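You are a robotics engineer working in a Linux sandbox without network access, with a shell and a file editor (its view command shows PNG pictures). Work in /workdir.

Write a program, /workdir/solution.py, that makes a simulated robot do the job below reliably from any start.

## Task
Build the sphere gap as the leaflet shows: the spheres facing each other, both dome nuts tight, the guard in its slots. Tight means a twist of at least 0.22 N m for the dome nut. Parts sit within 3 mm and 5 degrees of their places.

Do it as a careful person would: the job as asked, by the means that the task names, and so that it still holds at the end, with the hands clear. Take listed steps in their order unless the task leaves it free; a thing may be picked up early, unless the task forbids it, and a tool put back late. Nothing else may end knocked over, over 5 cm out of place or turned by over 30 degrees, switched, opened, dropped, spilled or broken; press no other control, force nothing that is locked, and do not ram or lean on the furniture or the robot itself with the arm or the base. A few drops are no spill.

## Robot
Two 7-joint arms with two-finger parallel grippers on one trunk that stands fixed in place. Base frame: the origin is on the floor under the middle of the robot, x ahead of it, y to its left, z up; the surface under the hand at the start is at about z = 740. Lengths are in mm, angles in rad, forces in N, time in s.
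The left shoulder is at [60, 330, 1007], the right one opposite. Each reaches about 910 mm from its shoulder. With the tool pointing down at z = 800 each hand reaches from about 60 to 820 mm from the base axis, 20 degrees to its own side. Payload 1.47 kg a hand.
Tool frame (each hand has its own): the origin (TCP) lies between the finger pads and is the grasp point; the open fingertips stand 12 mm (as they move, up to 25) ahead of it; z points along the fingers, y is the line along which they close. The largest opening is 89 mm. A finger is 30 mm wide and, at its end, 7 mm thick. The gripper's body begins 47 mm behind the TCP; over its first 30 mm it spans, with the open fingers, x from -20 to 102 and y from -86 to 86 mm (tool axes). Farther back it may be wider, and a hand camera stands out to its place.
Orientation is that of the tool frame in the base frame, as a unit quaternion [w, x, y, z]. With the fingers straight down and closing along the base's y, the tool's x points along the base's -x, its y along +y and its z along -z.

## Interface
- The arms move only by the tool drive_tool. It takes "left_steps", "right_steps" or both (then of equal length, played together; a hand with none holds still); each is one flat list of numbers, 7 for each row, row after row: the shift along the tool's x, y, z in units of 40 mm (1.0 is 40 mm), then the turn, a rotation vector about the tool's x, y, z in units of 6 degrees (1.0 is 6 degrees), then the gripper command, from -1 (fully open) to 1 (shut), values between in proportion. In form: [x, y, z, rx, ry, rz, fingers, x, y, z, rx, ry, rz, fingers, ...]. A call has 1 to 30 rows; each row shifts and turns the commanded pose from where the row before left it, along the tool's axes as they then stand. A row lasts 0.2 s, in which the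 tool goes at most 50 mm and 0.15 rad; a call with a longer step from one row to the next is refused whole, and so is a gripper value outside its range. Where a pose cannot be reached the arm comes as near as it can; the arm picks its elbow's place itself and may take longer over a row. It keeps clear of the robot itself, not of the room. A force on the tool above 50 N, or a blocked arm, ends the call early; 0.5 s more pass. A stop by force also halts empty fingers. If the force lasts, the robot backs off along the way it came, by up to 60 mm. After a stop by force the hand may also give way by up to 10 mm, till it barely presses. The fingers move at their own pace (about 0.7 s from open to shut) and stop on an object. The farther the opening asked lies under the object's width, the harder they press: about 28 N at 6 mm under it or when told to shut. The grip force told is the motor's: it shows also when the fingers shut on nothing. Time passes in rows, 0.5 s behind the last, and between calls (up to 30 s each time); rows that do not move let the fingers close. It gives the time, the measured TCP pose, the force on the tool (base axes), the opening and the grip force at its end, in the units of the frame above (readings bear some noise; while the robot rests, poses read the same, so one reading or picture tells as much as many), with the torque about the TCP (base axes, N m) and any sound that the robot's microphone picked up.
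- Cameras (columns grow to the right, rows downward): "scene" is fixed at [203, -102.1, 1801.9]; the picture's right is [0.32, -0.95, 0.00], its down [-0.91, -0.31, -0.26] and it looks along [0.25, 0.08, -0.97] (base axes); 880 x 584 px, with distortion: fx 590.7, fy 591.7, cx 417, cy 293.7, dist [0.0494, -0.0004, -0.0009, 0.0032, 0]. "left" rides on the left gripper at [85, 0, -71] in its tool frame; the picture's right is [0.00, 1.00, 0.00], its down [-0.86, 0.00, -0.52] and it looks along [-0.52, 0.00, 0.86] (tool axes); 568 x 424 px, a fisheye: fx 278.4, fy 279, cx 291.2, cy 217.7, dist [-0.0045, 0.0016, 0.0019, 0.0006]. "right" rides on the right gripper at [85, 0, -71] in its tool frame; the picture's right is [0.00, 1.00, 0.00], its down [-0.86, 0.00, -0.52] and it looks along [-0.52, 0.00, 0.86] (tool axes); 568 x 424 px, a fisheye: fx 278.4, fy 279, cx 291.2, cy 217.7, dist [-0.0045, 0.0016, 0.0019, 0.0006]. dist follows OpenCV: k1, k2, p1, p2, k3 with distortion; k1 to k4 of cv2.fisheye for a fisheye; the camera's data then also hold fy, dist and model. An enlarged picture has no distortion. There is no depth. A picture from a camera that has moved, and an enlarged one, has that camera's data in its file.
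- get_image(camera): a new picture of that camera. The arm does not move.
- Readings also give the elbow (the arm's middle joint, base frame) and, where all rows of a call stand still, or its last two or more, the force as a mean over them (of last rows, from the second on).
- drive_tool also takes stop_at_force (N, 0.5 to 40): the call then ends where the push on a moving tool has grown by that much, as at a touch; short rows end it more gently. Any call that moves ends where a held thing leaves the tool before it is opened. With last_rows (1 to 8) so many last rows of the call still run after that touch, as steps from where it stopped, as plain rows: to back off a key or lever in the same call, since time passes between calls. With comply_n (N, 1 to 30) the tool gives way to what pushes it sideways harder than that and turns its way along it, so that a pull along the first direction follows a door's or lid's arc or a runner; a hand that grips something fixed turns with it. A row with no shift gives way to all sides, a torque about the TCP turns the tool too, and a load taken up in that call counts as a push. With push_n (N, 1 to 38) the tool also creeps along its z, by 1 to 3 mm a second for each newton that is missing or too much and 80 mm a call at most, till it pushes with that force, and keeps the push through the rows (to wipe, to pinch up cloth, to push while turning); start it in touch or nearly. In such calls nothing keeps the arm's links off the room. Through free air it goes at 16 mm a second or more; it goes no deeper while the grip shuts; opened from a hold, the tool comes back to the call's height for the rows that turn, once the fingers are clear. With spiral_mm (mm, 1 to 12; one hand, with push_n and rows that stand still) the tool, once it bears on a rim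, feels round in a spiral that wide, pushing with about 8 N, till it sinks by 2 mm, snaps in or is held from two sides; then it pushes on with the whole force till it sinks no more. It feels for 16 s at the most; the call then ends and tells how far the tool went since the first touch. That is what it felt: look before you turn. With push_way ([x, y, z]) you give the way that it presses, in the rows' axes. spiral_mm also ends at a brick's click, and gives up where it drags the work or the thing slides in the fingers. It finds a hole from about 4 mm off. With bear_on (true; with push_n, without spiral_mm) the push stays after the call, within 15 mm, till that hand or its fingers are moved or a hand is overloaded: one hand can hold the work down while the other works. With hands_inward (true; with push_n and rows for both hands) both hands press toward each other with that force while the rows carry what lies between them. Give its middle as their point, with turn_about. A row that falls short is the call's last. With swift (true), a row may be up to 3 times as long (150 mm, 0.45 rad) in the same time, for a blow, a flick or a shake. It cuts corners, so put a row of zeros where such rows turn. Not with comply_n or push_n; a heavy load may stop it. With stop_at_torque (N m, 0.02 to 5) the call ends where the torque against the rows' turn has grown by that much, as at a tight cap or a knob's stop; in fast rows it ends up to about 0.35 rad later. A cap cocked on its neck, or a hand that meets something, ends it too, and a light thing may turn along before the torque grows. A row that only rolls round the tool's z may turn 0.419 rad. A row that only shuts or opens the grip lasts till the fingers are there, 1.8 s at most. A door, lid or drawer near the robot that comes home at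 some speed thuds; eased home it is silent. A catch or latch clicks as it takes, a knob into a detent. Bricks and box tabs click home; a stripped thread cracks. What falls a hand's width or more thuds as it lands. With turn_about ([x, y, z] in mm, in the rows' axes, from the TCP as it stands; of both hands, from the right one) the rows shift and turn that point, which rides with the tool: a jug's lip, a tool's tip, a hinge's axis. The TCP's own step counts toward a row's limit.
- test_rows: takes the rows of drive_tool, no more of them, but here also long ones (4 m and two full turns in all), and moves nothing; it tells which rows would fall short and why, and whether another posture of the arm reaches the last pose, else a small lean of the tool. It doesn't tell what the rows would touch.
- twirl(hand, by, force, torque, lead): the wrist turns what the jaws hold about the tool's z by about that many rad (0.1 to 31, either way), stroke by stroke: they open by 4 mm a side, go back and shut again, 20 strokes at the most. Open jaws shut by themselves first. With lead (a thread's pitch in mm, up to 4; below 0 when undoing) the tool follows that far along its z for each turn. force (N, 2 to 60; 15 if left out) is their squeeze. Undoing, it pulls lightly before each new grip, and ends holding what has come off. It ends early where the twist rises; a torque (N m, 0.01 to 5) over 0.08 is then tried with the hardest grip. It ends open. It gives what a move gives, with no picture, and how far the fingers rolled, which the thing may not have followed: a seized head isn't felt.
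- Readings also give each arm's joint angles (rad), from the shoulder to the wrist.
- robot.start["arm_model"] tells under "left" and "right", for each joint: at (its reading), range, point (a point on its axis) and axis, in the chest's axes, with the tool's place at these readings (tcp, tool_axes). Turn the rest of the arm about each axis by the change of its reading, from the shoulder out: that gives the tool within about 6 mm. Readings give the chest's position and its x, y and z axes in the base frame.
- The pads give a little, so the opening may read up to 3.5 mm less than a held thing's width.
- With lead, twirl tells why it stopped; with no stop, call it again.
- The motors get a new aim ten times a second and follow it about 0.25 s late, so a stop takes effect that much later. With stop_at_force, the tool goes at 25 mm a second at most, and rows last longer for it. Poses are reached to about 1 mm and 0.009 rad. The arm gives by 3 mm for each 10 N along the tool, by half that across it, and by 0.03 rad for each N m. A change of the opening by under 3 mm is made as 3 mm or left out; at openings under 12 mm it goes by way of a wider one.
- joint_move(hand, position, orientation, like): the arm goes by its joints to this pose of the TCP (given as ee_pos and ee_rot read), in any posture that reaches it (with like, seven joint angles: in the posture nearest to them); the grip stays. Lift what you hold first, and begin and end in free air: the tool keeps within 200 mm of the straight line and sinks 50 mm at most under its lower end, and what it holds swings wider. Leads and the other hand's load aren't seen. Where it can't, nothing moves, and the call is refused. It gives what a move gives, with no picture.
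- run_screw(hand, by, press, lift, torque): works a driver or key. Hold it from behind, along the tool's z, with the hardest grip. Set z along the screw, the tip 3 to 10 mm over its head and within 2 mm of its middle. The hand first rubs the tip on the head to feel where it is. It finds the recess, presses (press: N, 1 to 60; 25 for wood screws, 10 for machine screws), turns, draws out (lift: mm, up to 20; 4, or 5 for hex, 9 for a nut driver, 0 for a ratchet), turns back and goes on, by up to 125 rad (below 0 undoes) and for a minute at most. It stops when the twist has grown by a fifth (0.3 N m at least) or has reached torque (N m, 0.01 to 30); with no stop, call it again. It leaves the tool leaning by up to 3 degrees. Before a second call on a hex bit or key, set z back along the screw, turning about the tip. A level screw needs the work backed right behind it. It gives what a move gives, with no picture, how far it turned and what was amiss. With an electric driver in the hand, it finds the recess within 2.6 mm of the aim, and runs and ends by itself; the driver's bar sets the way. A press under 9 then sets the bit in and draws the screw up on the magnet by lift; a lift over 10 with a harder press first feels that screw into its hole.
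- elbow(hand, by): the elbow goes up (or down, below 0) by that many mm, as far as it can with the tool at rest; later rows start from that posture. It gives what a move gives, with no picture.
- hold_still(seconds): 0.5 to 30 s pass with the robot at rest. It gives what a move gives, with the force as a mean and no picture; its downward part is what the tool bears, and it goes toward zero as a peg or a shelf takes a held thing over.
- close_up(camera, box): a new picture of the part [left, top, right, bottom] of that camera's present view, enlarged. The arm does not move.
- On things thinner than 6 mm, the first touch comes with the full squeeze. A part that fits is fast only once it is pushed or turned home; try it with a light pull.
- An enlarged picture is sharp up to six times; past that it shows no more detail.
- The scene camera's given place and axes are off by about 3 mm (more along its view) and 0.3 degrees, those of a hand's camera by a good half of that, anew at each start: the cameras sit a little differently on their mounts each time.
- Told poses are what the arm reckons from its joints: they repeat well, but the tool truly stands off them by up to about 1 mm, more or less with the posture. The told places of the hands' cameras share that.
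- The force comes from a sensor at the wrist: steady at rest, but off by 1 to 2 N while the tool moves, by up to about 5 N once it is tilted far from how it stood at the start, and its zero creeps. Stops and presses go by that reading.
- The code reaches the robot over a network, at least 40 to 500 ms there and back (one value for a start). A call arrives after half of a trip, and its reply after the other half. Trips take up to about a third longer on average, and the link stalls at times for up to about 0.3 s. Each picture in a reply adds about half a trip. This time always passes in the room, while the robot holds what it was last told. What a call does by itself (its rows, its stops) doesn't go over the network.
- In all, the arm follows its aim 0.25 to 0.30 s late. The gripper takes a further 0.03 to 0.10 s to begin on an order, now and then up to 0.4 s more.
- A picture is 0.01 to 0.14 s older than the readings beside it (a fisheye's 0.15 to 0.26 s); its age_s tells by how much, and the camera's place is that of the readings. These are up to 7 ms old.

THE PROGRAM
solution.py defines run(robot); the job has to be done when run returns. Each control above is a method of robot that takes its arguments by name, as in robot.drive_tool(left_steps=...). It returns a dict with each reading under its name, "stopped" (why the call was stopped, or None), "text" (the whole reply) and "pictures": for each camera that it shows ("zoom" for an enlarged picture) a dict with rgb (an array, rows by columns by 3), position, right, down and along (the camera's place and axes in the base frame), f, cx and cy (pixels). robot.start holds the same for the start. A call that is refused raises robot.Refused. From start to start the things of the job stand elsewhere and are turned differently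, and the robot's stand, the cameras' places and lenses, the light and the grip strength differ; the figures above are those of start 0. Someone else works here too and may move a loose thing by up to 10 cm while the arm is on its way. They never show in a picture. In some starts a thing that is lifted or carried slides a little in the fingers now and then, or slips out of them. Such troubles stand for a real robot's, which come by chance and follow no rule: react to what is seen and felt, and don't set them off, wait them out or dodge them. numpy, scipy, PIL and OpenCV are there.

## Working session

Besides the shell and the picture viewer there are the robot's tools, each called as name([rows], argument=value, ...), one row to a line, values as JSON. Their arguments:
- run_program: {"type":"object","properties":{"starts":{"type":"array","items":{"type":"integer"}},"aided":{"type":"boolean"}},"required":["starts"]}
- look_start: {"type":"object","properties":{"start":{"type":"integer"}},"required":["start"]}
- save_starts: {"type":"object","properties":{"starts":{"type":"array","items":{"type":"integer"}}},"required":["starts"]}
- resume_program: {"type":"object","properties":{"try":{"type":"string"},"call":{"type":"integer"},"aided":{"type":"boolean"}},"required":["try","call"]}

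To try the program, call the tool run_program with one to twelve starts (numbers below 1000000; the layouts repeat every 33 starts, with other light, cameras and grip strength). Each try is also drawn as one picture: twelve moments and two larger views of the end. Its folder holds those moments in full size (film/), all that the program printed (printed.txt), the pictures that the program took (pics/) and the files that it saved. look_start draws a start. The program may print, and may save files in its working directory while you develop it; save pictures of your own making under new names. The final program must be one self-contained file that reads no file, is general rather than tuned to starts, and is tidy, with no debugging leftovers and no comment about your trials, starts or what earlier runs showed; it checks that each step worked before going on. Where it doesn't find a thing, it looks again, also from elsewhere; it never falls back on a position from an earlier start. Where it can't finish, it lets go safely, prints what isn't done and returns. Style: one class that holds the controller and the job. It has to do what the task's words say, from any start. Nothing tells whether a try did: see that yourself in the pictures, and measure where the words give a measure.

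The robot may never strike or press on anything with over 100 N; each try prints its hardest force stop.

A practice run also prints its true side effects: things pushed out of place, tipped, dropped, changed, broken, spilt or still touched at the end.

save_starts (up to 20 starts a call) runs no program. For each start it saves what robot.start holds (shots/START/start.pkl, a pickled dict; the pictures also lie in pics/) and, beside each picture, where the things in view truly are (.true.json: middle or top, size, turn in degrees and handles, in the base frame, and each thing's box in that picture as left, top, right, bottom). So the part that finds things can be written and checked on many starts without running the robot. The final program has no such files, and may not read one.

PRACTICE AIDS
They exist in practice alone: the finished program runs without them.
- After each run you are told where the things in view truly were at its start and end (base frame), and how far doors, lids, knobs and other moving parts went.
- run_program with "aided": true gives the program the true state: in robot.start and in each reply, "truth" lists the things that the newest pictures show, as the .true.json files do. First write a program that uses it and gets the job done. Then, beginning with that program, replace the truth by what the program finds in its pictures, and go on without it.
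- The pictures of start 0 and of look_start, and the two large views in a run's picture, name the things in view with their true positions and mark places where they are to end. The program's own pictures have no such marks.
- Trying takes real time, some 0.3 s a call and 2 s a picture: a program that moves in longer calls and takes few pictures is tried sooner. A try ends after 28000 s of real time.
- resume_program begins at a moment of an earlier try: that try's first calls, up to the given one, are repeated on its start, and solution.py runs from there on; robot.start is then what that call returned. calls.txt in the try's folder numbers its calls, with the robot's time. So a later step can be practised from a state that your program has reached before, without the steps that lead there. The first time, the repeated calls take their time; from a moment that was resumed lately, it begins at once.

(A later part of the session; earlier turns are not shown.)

View /workdir/pics/a1.png

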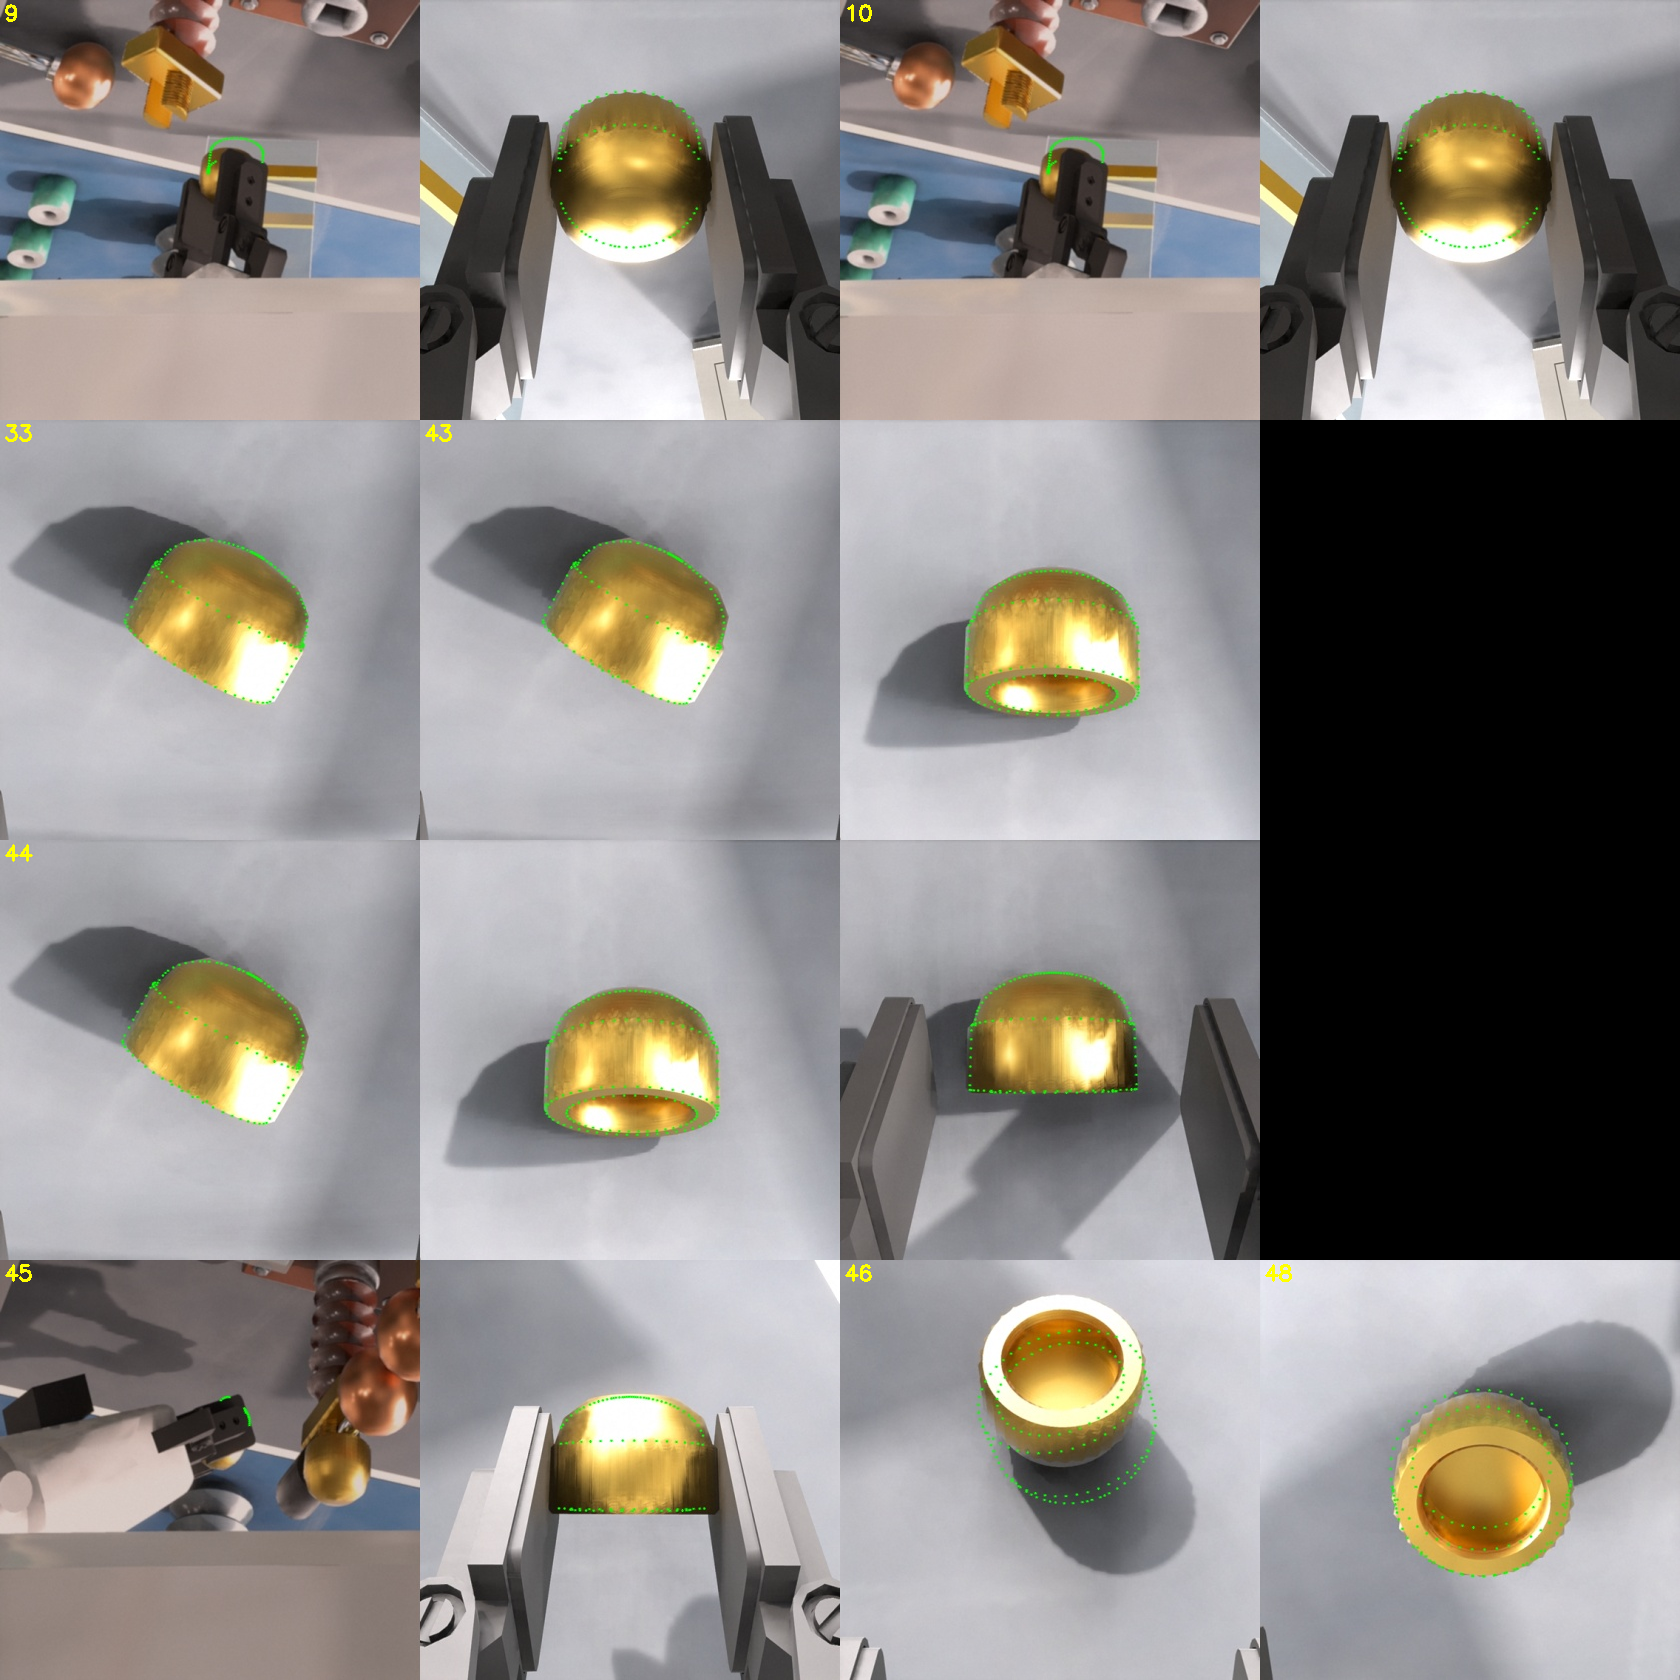

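View /workdir/pics/a2.png

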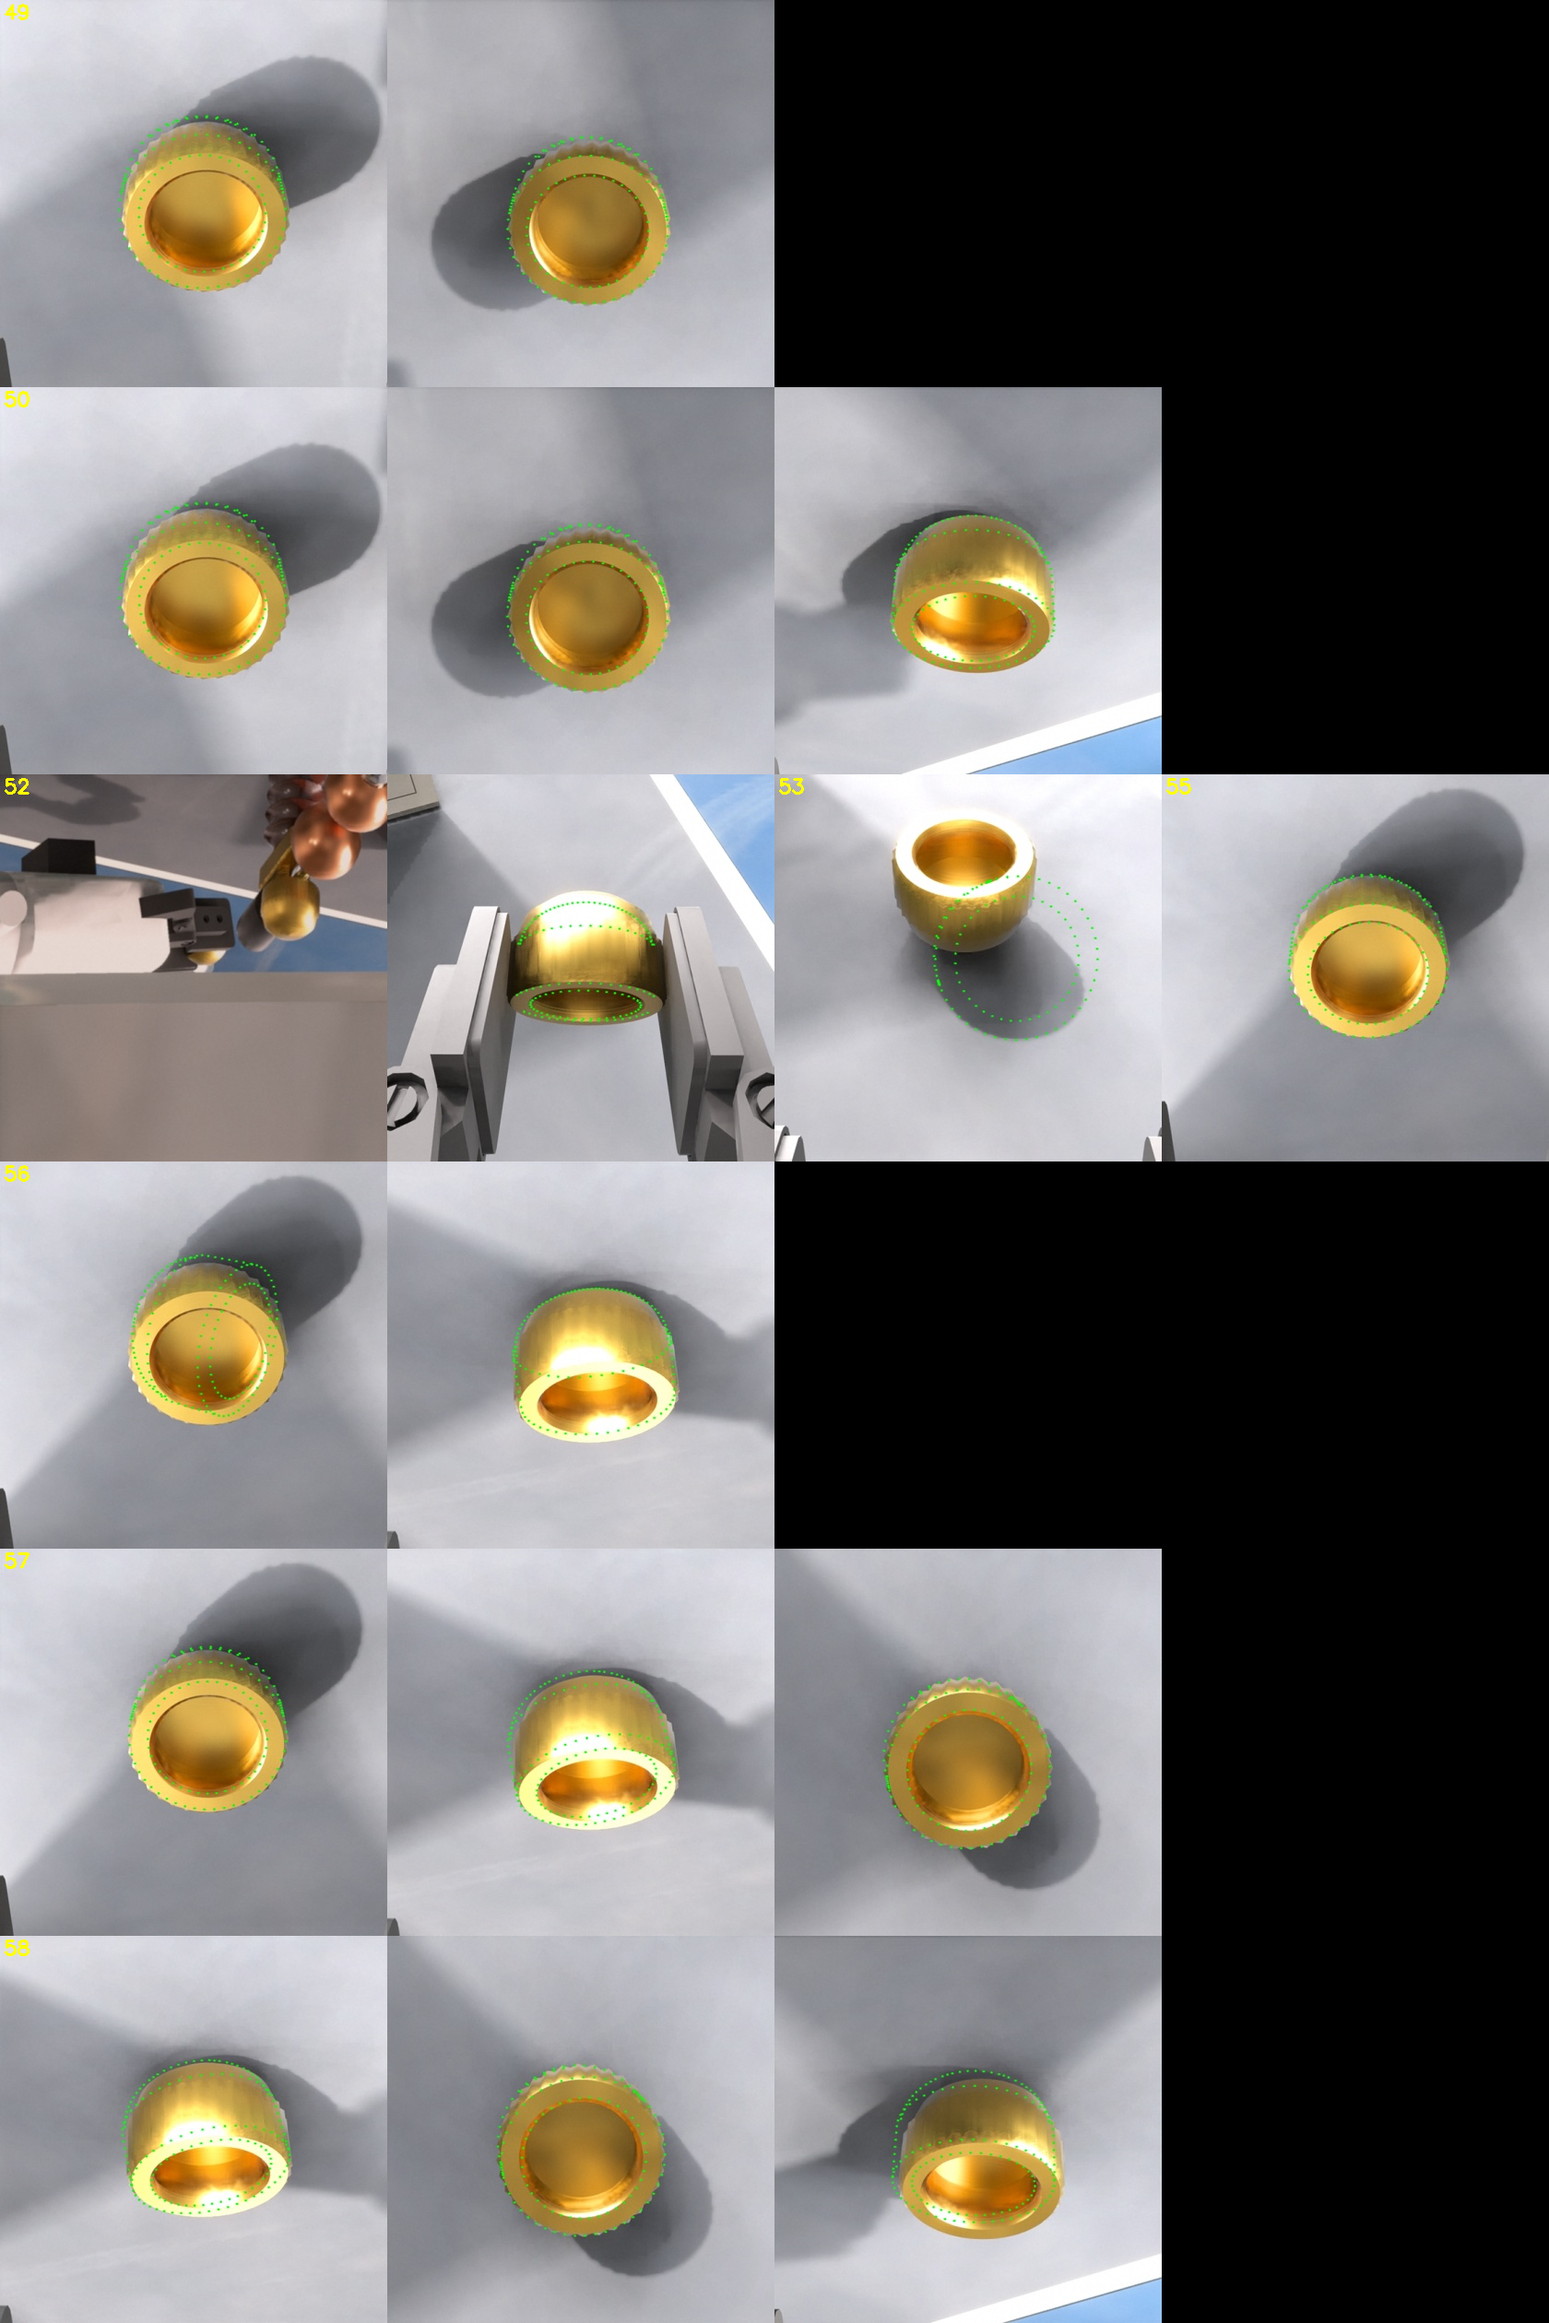

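View /workdir/pics/a3.png

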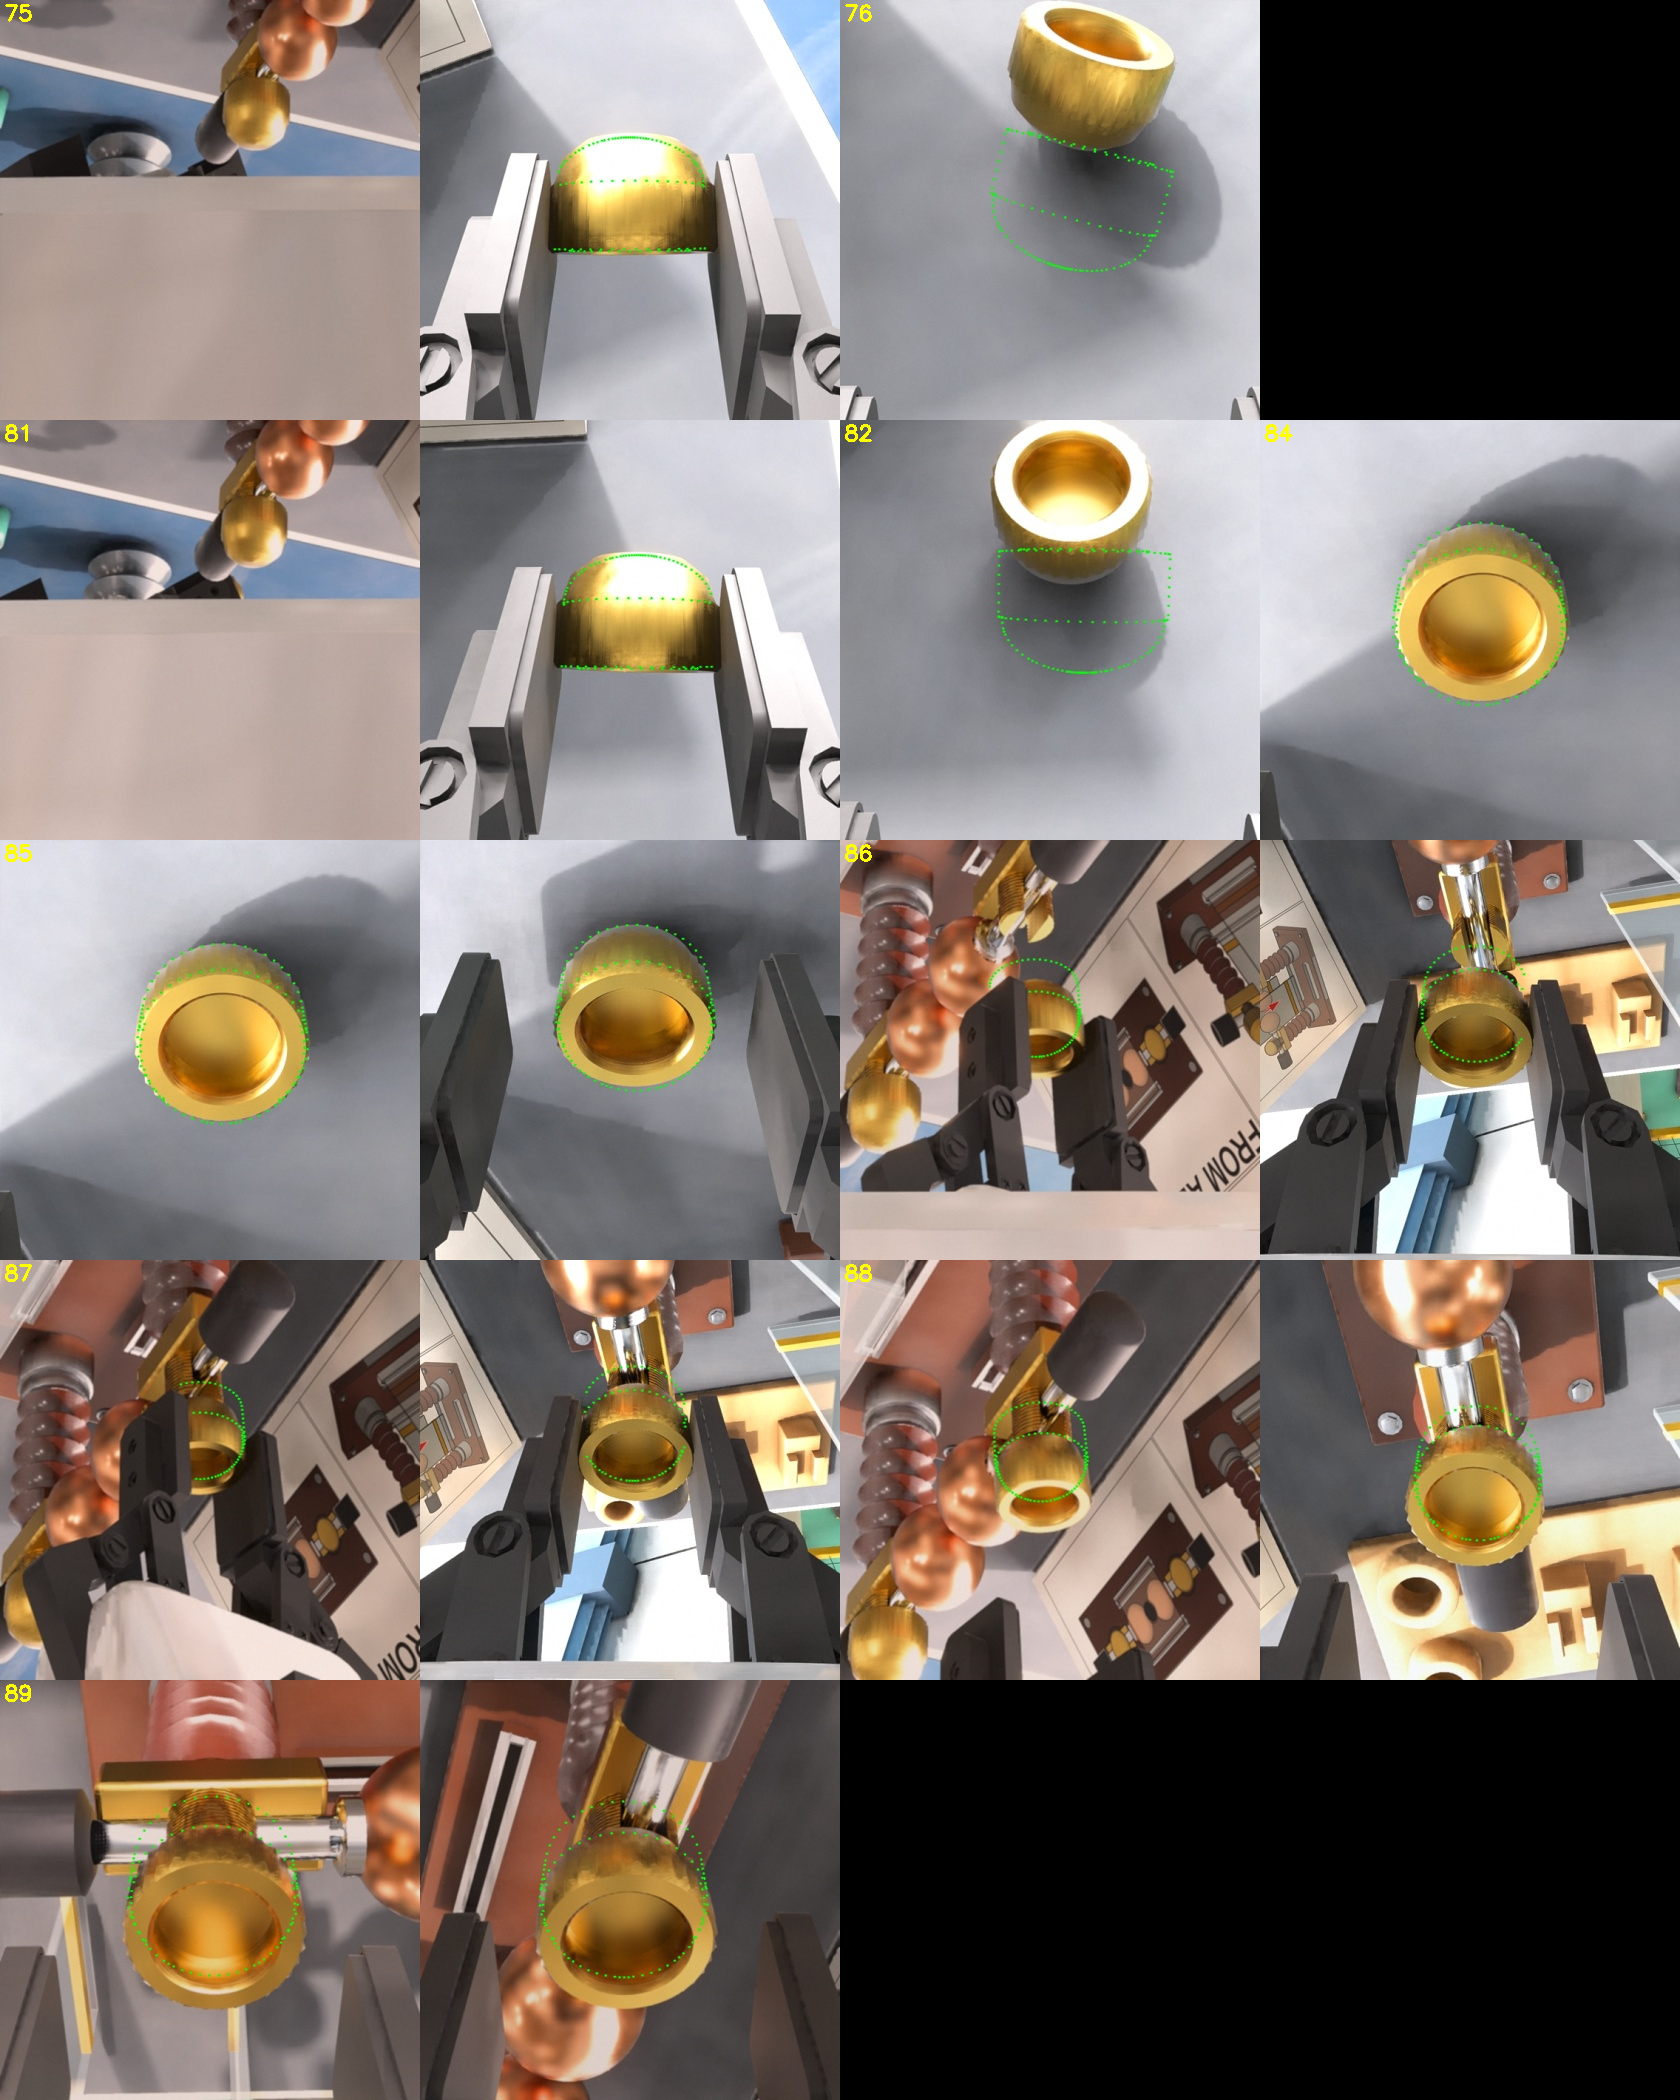

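```bash
cd /workdir && sed -n 78,92p runs/026_start337/calls.txt | cut -c1-330; grep survey runs/026_start337/log.txt | head -3; ls runs/026_start337 | head -20; ls runs/026_start337/pics | sed -n 1,5p; cat dev/lib.py; cat dev/t22.py dev/t23.py
```

```text
78 160.0 s drive_tool
79 161.5 s drive_tool
80 163.3 s drive_tool
81 166.0 s drive_tool
82 166.1 s close_up
83 166.4 s close_up
84 169.7 s drive_tool
85 171.0 s drive_tool
86 172.6 s drive_tool
87 173.5 s drive_tool
88 174.4 s drive_tool
89 175.8 s drive_tool
90 182.5 s drive_tool
91 184.2 s drive_tool
92 185.7 s joint_move
  24   25  104 survey base[491.5  39.7 756.6] t0 y90; leaflet[699.   36.  872.9] t30 y-87; holder[472.1 271.6 760. ] t0 y-90; guard[ 523.8 -261.3  823.8] t0 y-160; post[399.8 -23.  802. ] t0 y148; post[327.1 183.4 802. ] t0 y151; electrode[443.2 180.6 757.3] t85 y23; electrode[348.3  54.7 756.8] t85 y-10; nut[573.3  67.3 751.9] t0 y-65; nut[322.4 -75.7 751.9] t0 y120
  66  124  300 survey base[491.5  39.7 756.6] t0 y90; leaflet[698.8  36.4 873.5] t30 y-87; holder[471.9 271.7 760. ] t0 y-90; guard[ 523.7 -261.1  823.8] t0 y20; post[400.2 -23.1 802. ] t0 y-33; post[326.9 183.6 802. ] t0 y152; electrode[348.4  55.1 756.7] t86 y-10; electrode[ 325.4 -174.6  756.6] t85 y-2; nut[573.4  67.6 751.9] t0 y-0; nut[322.9 -75.6 751.9] t0 y135
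 108  210  456 survey base[491.5  39.7 756.6] t0 y90; leaflet[698.8  36.  873.6] t29 y-87; holder[471.8 271.4 760. ] t0 y-90; guard[ 524.1 -261.3  823.8] t0 y20; post[400.1 -23.2 802. ] t0 y-32; post[327.2 183.  802. ] t0 y152; electrode[348.3  54.8 756.7] t86 y-10; electrode[ 325.7 -174.5  756.3] t85 y-2; nut[322.6 -75.6 751.9] t0 y125; nut[ 473.2 -160.3  758.6] t0 y-90
calls.txt
film
film.png
log.txt
ov001_survey.jpg
ov002_confirm.jpg
ov003_confirm.jpg
ov004_trouble.jpg
ov005_trouble.jpg
ov006_survey.jpg
ov007_confirm.jpg
ov008_confirm.jpg
ov009_load.jpg
ov010_trouble.jpg
ov011_survey.jpg
ov012_confirm.jpg
ov013_confirm.jpg
ov014_load.jpg
ov015_load.jpg
ov016_load.jpg
000_left.json
000_left.png
000_right.json
000_right.png
000_scene.json
import glob,pickle,time,os,sys
for _f in sorted(glob.glob('/workdir/dev/[a-z]_*.py')): exec(compile(open(_f).read(),_f,'exec'))
CAMERA_PLACE = np.array([85.0, 0.0, -71.0])
np.set_printoptions(precision=2,suppress=True,linewidth=170)
def load(s):
    V=pickle.load(open(sorted(glob.glob(f'/workdir/runs/*_start{s}/views.pkl'))[-1],'rb'))
    out=[]
    for p in V:
        v=make_view(p,p['tool'],p['opening']); v.tag=p['tag']; v.side=p['hand']; out.append(v)
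    T={}
    for p in V:
        for t in p['truth']: T[(t['name'],tuple(t['centre']))]=t
    return out,list(T.values())
def draw(view,things,others=(),scale=1):
    im=cv2.resize(np.ascontiguousarray(view.rgb),None,fx=scale,fy=scale,interpolation=cv2.INTER_CUBIC)
    for m,F in things:
        l=outline(m,F,view,others)
        for p in (pixels(view,l.places)+0.5)*scale-0.5: cv2.circle(im,(int(p[0]*16),int(p[1]*16)),12,(0,255,0),-1,cv2.LINE_AA,4)
    return im
def sheet(ims,cols=3,f='/workdir/pics/a.png',size=None):
    if size: ims=[cv2.resize(i,None,fx=size/max(i.shape),fy=size/max(i.shape),interpolation=cv2.INTER_AREA) for i in ims]
    H=max(i.shape[0] for i in ims); W=max(i.shape[1] for i in ims)
    S=np.zeros((H*((len(ims)+cols-1)//cols),W*cols,3),np.uint8)
    for k,i in enumerate(ims): S[H*(k//cols):H*(k//cols)+i.shape[0],W*(k%cols):W*(k%cols)+i.shape[1]]=i
    cv2.imwrite(f,S[:,:,::-1])
NAMES={'electrode post':'post','sphere electrode':'electrode','dome nut':'nut','spark guard':'guard','electrode holder':'holder'}
MID={'post':62,'electrode':4.5,'nut':12,'guard':84,'holder':20}
def truth_frames(t):
    k=NAMES[t['name']]; B=pose(t['centre'])@spin('z',t['yaw']); c=pose((0,0,-MID[k]))
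    if k=='electrode': return [B@spin('y',90-p)@c for p in (4,-4,0,-12,12,-20,20)]
    if k=='post' and t['tilt']>3: return [B@spin('y',r)@spin('x',s*t['tilt'])@c for s in (1,-1) for r in (0,15,-15)]
    return [B@c]
STARTS=[99,103,104,108,112,113,117,119,121,126,130]
def true_base(T):
    h=[t for t in T if t['name']=='arrester housing'][0]['centre']; return pose((h[0]-20,h[1]+410,740))@spin('z',90)
def prepared(s):
    """wide views, calibrated and painted"""
    V,T=load(s); W=[v for v in V if v.tag=='wide']; B=true_base(T); out={}
    for h in HANDS:
        mine=[v for v in W if v.side==h]; C,Bh=camera_mount(B,mine,[v for v in V if v.side==h and v.tag=='base']); out[h]=(C,Bh)
        tint=table_tint(mine)
        for v in V:
            if v.side==h: v.camera=v.told@C
        for v in mine:
            read_paints(v,tint); v.open[covered(v,carry(v.tool,HM.skin),HM.parts)]=0
    return V,W,T,out
HM=shape(hand_pieces(89)[:-5],6)
ALL=list(range(99,132)); ALL[ALL.index(122)]=23
def prep(s):
    """like prepared, with the calibration cached"""
    V,T=load(s); W=[v for v in V if v.tag=='wide']; B=true_base(T); f=f'/workdir/dev/cache/{s}.pkl'
    if not os.path.exists(f):
        pickle.dump({h:camera_mount(B,[v for v in W if v.side==h],[v for v in V if v.side==h and v.tag=='base']) for h in HANDS},open(f,'wb'))
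    out=pickle.load(open(f,'rb'))
    for h in HANDS:
        for v in V:
            if v.side==h: v.camera=v.told@out[h][0]
    painted(W,B[:3,3])
    return V,W,T,out
def miss(k,F,T):
    """(mm, degrees) off the truth"""
    if k=='base': B=true_base(T); return length(F[:3,3]-B[:3,3]),np.degrees(np.arccos(min(1,abs(F[:3,0]@B[:3,0]))))
    best=(999,999)
    for t in T:
        if NAMES.get(t['name'],t['name'])!=k: continue
        y=np.radians(t['yaw']); X=np.array([np.cos(y),np.sin(y),0]); ang=lambda c:np.degrees(np.arccos(np.clip(c,-1,1)))
        if k=='leaflet': d=length(carry(F@spin('x',30),np.array([[0,96.5,133]]))[0]-t['centre']); a=ang(F[:3,0]@X)
        else:
            d=length(carry(F,np.array([[0,0,MID[k]]]))[0]-t['centre'])
            if k=='electrode': a=ang(unit(F[:3,2]*(1,1,0))@X)
            elif k=='nut': a=ang(F[2,2])
            elif k=='holder': a=ang(F[:3,0]@X)
            else: a=max(ang(abs(unit(F[:3,0]*(1,1,0))@X)),abs(ang(F[2,2])-t['tilt']))
        if d<best[0]: best=(d,a)
    return best
import json,re
def run_views(run,k):
    """the k-th tour of eight wide views of a run (0 = the first full one), painted"""
    run=sorted(glob.glob(f'/workdir/runs/*{run}*'))[-1]; fs=[f for f in sorted(glob.glob(run+'/pics/*_left.json')+glob.glob(run+'/pics/*_right.json')) if '/000_' not in f][4:][8*k:8*k+8]
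    L=open(run+'/log.txt').readline(); B=pose([float(x) for x in re.search(r'base \[(.*?)\]',L)[1].split()])@spin('z',90)
    M=dict(zip(HANDS,[pose(eval('['+a+']'),np.radians(eval(b))) for a,b in re.findall(r'array\(\[(.*?)\]\), (\[.*?\])',L)]))
    C=pose(CAMERA_PLACE); C[:3,:3]=Rotation.from_matrix(np.array([[0,1,0],[-.857,0,-.515],[-.515,0,.857]]).T).as_matrix(); V=[]
    for f in fs:
        p=json.load(open(f)); p['rgb']=cv2.imread(f[:-4]+'png')[:,:,::-1]; v=make_view(p,np.eye(4),89.); v.tool=v.told@inverse(C); v.side=f.split('_')[-1][:-5]; v.camera=v.told@M[v.side]; V.append(v)
    return painted(V,B[:3,3]),thing('base',B,True)
def run_view(run,f,opening=89.):
    L=open(run+'/log.txt').readline()
    M=dict(zip(HANDS,[pose(eval('['+a+']'),np.radians(eval(b))) for a,b in re.findall(r'array\(\[(.*?)\]\), (\[.*?\])',L)]))
    C=pose(CAMERA_PLACE); C[:3,:3]=Rotation.from_matrix(np.array([[0,1,0],[-.857,0,-.515],[-.515,0,.857]]).T).as_matrix()
    p=json.load(open(f)); p['rgb']=cv2.imread(f[:-4]+'png')[:,:,::-1]; v=make_view(p,np.eye(4),opening); v.tool=v.told@inverse(C); v.mounts=M
    return v
# data set of close-ups of loose nuts
from lib import *
D=[]
for run in sorted(glob.glob('/workdir/runs/01[9]_*')+glob.glob('/workdir/runs/02*_*')):
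    if not os.path.exists(run+'/log.txt'): continue
    calls=[l.split() for l in open(run+'/calls.txt') if l[0].isdigit()]
    tt={int(c[0]):float(c[1]) for c in calls}
    pics=sorted(glob.glob(run+'/pics/*.json'),key=lambda f:int(os.path.basename(f).split('_')[0]))
    num=lambda f:int(os.path.basename(f).split('_')[0])
    pics=[f for f in pics if num(f)]; pc=[c for c in calls if c[3] in('get_image','close_up')]
    if len(pics)!=len(pc): print('MISMATCH',run,len(pics),len(pc))
    tt={num(f):float(c[1]) for f,c in zip(pics,pc)}
    cur=None
    for l in open(run+'/log.txt'):
        w=l.split()
        if len(w)<5: continue
        if w[3]=='survey': wides=[f for f in pics if ('left' in f[-10:] or 'right' in f[-11:]) and num(f) and tt.get(num(f),1e9)<=float(w[1])+0.6][-8:]
        if w[3]=='PLAN':
            m=re.search(r'(left|right) nut\[(.*?)\]',l); cur=m and (m[1],[float(x) for x in m[2].split()])
        if cur and (w[3]=='confirm' or w[3:6]==['TROUBLE','in','confirm']):
            z=[f for f in pics if 'zoom' in f and tt.get(num(f),1e9)<=float(w[1])+0.6][-1]
            m=re.search(r'true t(\d+) y(\S+)',l)
            D.append(dict(run=run,zoom=z,wides=wides,hand=cur[0],mid=cur[1],true=m and (int(m[1]),int(m[2])),line=w[0])); cur=None
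pickle.dump(D,open('cache/nuts.pkl','wb'))
for d in D: print(d['run'][-12:],d['zoom'][-14:],d['mid'],d['true'],d['line'],[f.split('/')[-1][:-5] for f in d['wides'][::7]])
from lib import *
D=pickle.load(open('cache/nuts.pkl','rb'))
def V(d,f,hand=None):
    v=run_view(d['run'],f,53. if hand else 89.); h=hand or f.split('_')[-1][:-5]; v.camera=v.told@v.mounts[h]; v.side=h; return v
M=SHAPES['nut']; _f=fitted; LOG=[]
def fitted(*a,**k):
    r=_f(*a,**k); LOG.append(r); return r
import lib; lib.fitted=fitted
for i,d in enumerate(D):
    if not d['true']: continue
    z=V(d,d['zoom'],d['hand']); n=thing('nut',pose(np.array(d['mid'])-M.middle)); LOG.clear(); F=way_up(n,z,())
    sc=[m-0.01*max(737-carry(f,M.skin)[:,2].min(),0) for f,m in LOG]
    if sc[0]>0: print(d['run'][-8:],d['true'],'%.2f %.2f'%(sc[0],max(sc[1:])),'t%.0f y%.0f'%(tilt_of(F[:3,2]),np.degrees(np.arctan2(F[1,2],F[0,2]))),carry(F,M.middle[None])[0]-d['mid'],flush=True)
```

```bash
cd /workdir && cut -c1-260 runs/026_start345/log.txt | sed -n 18,42p; sed -n 112,122p runs/026_start345/calls.txt | cut -c1-300
```

```text
  68  140  292  sight 1.5 ov008 d[1.1 0.3 9.2] r[ 0.   0.  -0.2] met 0.64 n2 w 10.0  
  72  148  304  lower -0.2 [0.0, -0.3, 1.2] stopped in row 10 
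  77  151  315  confirm 1.4 ov009 d[-0.9 -0.   0.5] r[0.6 0.2 0.2] met 0.58 n3 fresh 0.56 
  81  158  330  glance g0.48 p0.53 p0.46 e0.43 e0.55 n0.58 n0.62
  81  158  342 PLAN PARK right nut[519.4 -65.1 751.9] t0 y-40 -> [ 499.2 -290.3  740. ] cost 6.4 care 1.0 w33 open 53 depth 4 tilt 0/0 yaw -0/-15
  85  175  358  confirm 0.6 ov010 d[ 0.1  0.6 -0. ] r[-0.  -0.   0.1] met 0.60 n9 fresh 0.50 
  88  180  367 TROUBLE in confirm the nut is not where it was ov011 d[-0.5  0.1 -0.3] r[ 0.  0. -0.] met 0.07 n1
 111  221  451 survey base[ 439.3 -110.2  756.6] t0 y90; leaflet[ 642.3 -129.9  873. ] t29 y-90; holder[395.3 107.1 760. ] t0 y-93; guard[ 429.3 -395.1  823.8] t0 y17; post[247.2  -6.7 802. ] t0 y-62; post[268.1 173.5 802. ] t0 y-133; electrode[ 278.4 -144.6  
 111  221  474 PLAN PARK right nut[524.8 -10.  751.9] t0 y-35 -> [ 499.2 -290.3  740. ] cost 7.4 care 1.0 w33 open 53 depth 4 tilt 0/0 yaw -0/-15
 115  254  494  confirm 0.7 ov013 d[-0.4 -0.2 -0.1] r[-0.  -0.  -0.9] met 0.65 n9 fresh 0.54 
 117  257  499 TROUBLE in pick the right hand was stopped: stopped in row 5 (right hand): the arm was blocked (forearm on something outside); the commanded pose is now the measured one ov014 d[-0.1 -0.  -0.1] r[ 0. -0.  0.] met 0.54 n1
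 142  312  586  unwound left [ 2.6 -1.7 -0.5  2.2 -0.8  2.5 -2.4] [ 0.8 -0.8 -0.2  2.4 -0.2  1.6  2.6]
 143  314  588  unwound right [ 1.2 -1.4 -0.6  2.3 -0.7  2.1  2.6] [ 0.6 -1.  -0.6  2.3 -0.5  1.7  2.1]
 143  314  610 survey base[ 439.3 -110.2  756.6] t0 y90; leaflet[ 642.1 -129.9  872.9] t29 y-90; holder[395.2 107.1 760. ] t0 y-93; guard[ 429.6 -395.8  823.8] t0 y18; post[247.1  -7.  802. ] t0 y-62; post[268.  173.5 802. ] t0 y-133; electrode[ 358.7 -291.7  
 143  314  638 PLAN seat left post[247.1  -7.  802. ] t0 y-62 -> [439.3 -35.2 756. ] cost 0.5 care 1.0 w24 open 44 depth 8 tilt 0/0 yaw 118/90
 146  341  648  confirm 0.7 ov016 d[-0.4  0.6  0.1] r[-0.1 -0.1  0. ] met 0.55 n9 fresh 0.62 
 149  345  654  confirm 0.3 ov017 d[0.  0.2 0. ] r[-0.2 -0.1  0.2] met 0.64 n2 fresh 0.60 
 153  350  659  pick True width 24.1 [0.0, -0.3, 0.5] 
 157  354  671  sight 1.5 ov018 d[-0.6 -0.2 -2.3] r[ 2.2 -0.8 -0.4] met 0.48 n2 w 24.1  
 163  358  682  sight 0.4 ov019 d[ 0.1 -0.3 -2.3] r[ 2.7 -0.2 -0.3] met 0.49 n2 w 24.1  
 167  367  694  lower 0.2 [0.5, 0.2, -1.7] stopped in row 18 
 171  370  703  seated post#[439.1 -35.  818.1] t0 y-90 ov020 d[-0.9  0.6 -0.1] r[0.  0.1 0.1] met 0.64 n2 
 175  378  717  glance g0.50 p0.45 e0.55 e0.48 n0.61 n0.54
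 175  378  718 PLAN seat left post[268.  173.5 802. ] t0 y-133 -> [ 439.2 -185.2  756. ] cost 1.0 care 1.0 w24 open 44 depth 8 tilt 0/0 yaw -133/-90
 178  383  725  confirm 1.0 ov021 d[-0.6 -0.6 -0. ] r[ 0.1 -0.1  0.6] met 0.51 n9 fresh 0.62 
112 218.1 s get_image
113 218.4 s get_image
114 220.9 s drive_tool
115 242.7 s test_rows
116 250.2 s drive_tool
117 252.3 s drive_tool
118 253.7 s drive_tool
119 253.8 s close_up
120 255.8 s drive_tool
121 257.4 s drive_tool
122 258.4 s drive_tool
```

```bash
cd /workdir && cat > solution.py <<'EOF'
def run(robot):
    s = robot.start
    print({k: v for k, v in s.items() if k not in ("pictures", "arm_model", "text", "truth")})
    for camera in ("scene", "left", "right"):
        robot.get_image(camera=camera)
EOF
cat dev/xarm.py | cut -c1-1500
```

```text
ARM_MODEL={'left': {'at': [0.98629, -0.18012, -0.46286, 1.95756, -0.08221, 1.34722, -2.59373], 'range': [[-3.05433, 3.05433], [-2.02458, 2.05949], [-3.05433, 3.05433], [-0.05236, 3.15905], [-3.05433, 3.05433], [-1.65806, 3.10669], [-3.05433, 3.05433]], 'point': [[60.0, 330.0, 0.0], [60.0, 330.0, 0.0], [31.0, 373.8, 288.3], [76.1, 348.2, 296.7], [379.0, 170.6, 295.7], [379.0, 170.6, 295.7], [443.8, 131.0, 198.7]], 'axis': [[0.0, 0.0, -1.0], [0.834, 0.5518, 0.0], [0.0989, -0.1494, -0.9838], [0.5039, 0.86, -0.08], [-0.832, 0.5082, 0.2226], [0.5213, 0.8534, 0.0001], [0.0007, -0.0006, 1.0]], 'slides': [False, False, False, False, False, False, False], 'tcp': [443.7, 131.1, 48.9], 'tool_axes': [[-1.0, 0.0005, 0.0007], [0.0005, 1.0, 0.0006], [-0.0007, 0.0006, -1.0]]}, 'right': {'at': [1.37305, -0.59987, -0.78941, 2.11569, -0.41452, 1.48213, -2.42391], 'range': [[-3.05433, 3.05433], [-2.02458, 2.05949], [-3.05433, 3.05433], [-0.05236, 3.15905], [-3.05433, 3.05433], [-1.65806, 3.10669],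 [-3.05433, 3.05433]], 'point': [[60.0, -330.0, 0.0], [60.0, -330.0, 0.0], [27.5, -492.2, 241.8], [70.0, -469.6, 262.7], [352.3, -264.6, 303.3], [352.3, -264.6, 303.3], [409.6, -214.6, 206.4]], 'axis': [[0.0, 0.0, 1.0], [-0.9805, 0.1965, 0.0], [-0.1109, -0.5535, 0.8254], [-0.5754, 0.713, 0.4008], [0.7505, 0.655, -0.0878], [-0.6576, 0.7534, -0.0005], [0.0009, 0.0001, -1.0]], 'slides': [False, False, False, False, False, False, False], 'tcp': [409.8, -214.6, 56.6], 'tool_axes': [[-1.0, 0.0001, -0.0009], [
```

resume_program(try="026_start345", call=121)

```text
start 345: the program ran to its end; ended at 258 s after 3 calls; force stops 0; side effects: gap guard is still touched; picture: runs/027_start345/film.png
truly, at the start (base frame, mm): electrode post middle [269.0, 172.0, 802.0], turned 48.0 degrees; sphere electrode middle [367.0, -112.0, 767.0], turned -137.0 degrees; electrode post middle [248.0, -7.0, 802.0], turned -62.0 degrees; sphere electrode middle [370.0, 21.0, 757.0], turned -170.0 degrees; spark guard middle [430.0, -395.0, 824.0], turned 17.0 degrees; dome nut middle [519.0, -64.0, 752.0], turned -150.0 degrees; dome nut middle [279.0, -319.0, 752.0], turned 162.0 degrees; electrode holder middle [396.0, 107.0, 760.0], turned -93.0 degrees; leaflet middle [663.0, -130.0, 873.0], turned -90.0 degrees; arrester housing middle [460.0, -520.0, 791.0], turned -90.0 degrees; varistor middle [340.0, -500.0, 751.0], turned -90.0 degrees; varistor middle [340.0, -570.0, 751.0], turned -90.0 degrees; varistor middle [460.0, -620.0, 751.0], turned -90.0 degrees; varistor middle [340.0, -640.0, 751.0], turned -90.0 degrees
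truly, at the end (base frame, mm): electrode post middle [269.0, 172.0, 802.0], turned 48.0 degrees; sphere electrode middle [279.0, -144.0, 757.0], turned -101.0 degrees; electrode post middle [248.0, -7.0, 802.0], turned -62.0 degrees; sphere electrode middle [359.0, -291.0, 757.0], turned 160.0 degrees; spark guard middle [430.0, -396.0, 824.0], turned 17.0 degrees; dome nut middle [525.0, -10.0, 752.0], turned -150.0 degrees; dome nut middle [279.0, -319.0, 752.0], turned 162.0 degrees; leaflet middle [663.0, -130.0, 873.0], turned -90.0 degrees; electrode holder middle [396.0, 107.0, 760.0], turned -93.0 degrees
{'stopped': 'stopped in row 5 (right hand): the arm was blocked (forearm on something outside); the commanded pose is now the measured one', 't': 257.4, 'left_ee_pos': [299.3, 226.1, 1074.8], 'left_ee_rot': [0.001, 0.544, 0.839, 0.001], 'left_force': [0.5, -0.5, 0.2], 'left_wrist_torque': [0.04, 0.03, -0.02], 'left_gripper_width': 88.8, 'left_finger_force': 0.0, 'left_joint angles': [1.148, -0.871, -0.445, 2.34, -0.337, 1.618, 2.826], 'left_elbow': [1.0, 516.2, 1231.9], 'right_ee_pos': [526.1, -8.0, 811.1], 'right_ee_rot': [0.01, 0.004, 1.0, -0.001], 'right_force': [0.0, -0.3, 0.3], 'right_wrist_torque': [0.05, 0.0, -0.01], 'right_gripper_width': 53.6, 'right_finger_force': 0.1, 'right_joint angles': [2.749, -1.578, -1.44, 1.731, -1.574, 1.7, -1.798], 'right_elbow': [350.9, -394.0, 1011.9], "right joints allow a turn about the tool's z of": [4.712, -1.222], 'the right forearm leant on something, up to 56 N': '', 'chest position': [0.1, -0.1, 1006.9], 'chest axes': [[1.0, 0.0, 0.0], [0.0, 1.0, 0.0], [0.0, 0.0, 1.0]], 'hardest press of base, trunk or arm so far': '55 N', 'stops so far': 1, 'stopped in row 5 (right hand)': 'the arm was blocked (forearm on something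 outside); the commanded pose is now the measured one'}
```

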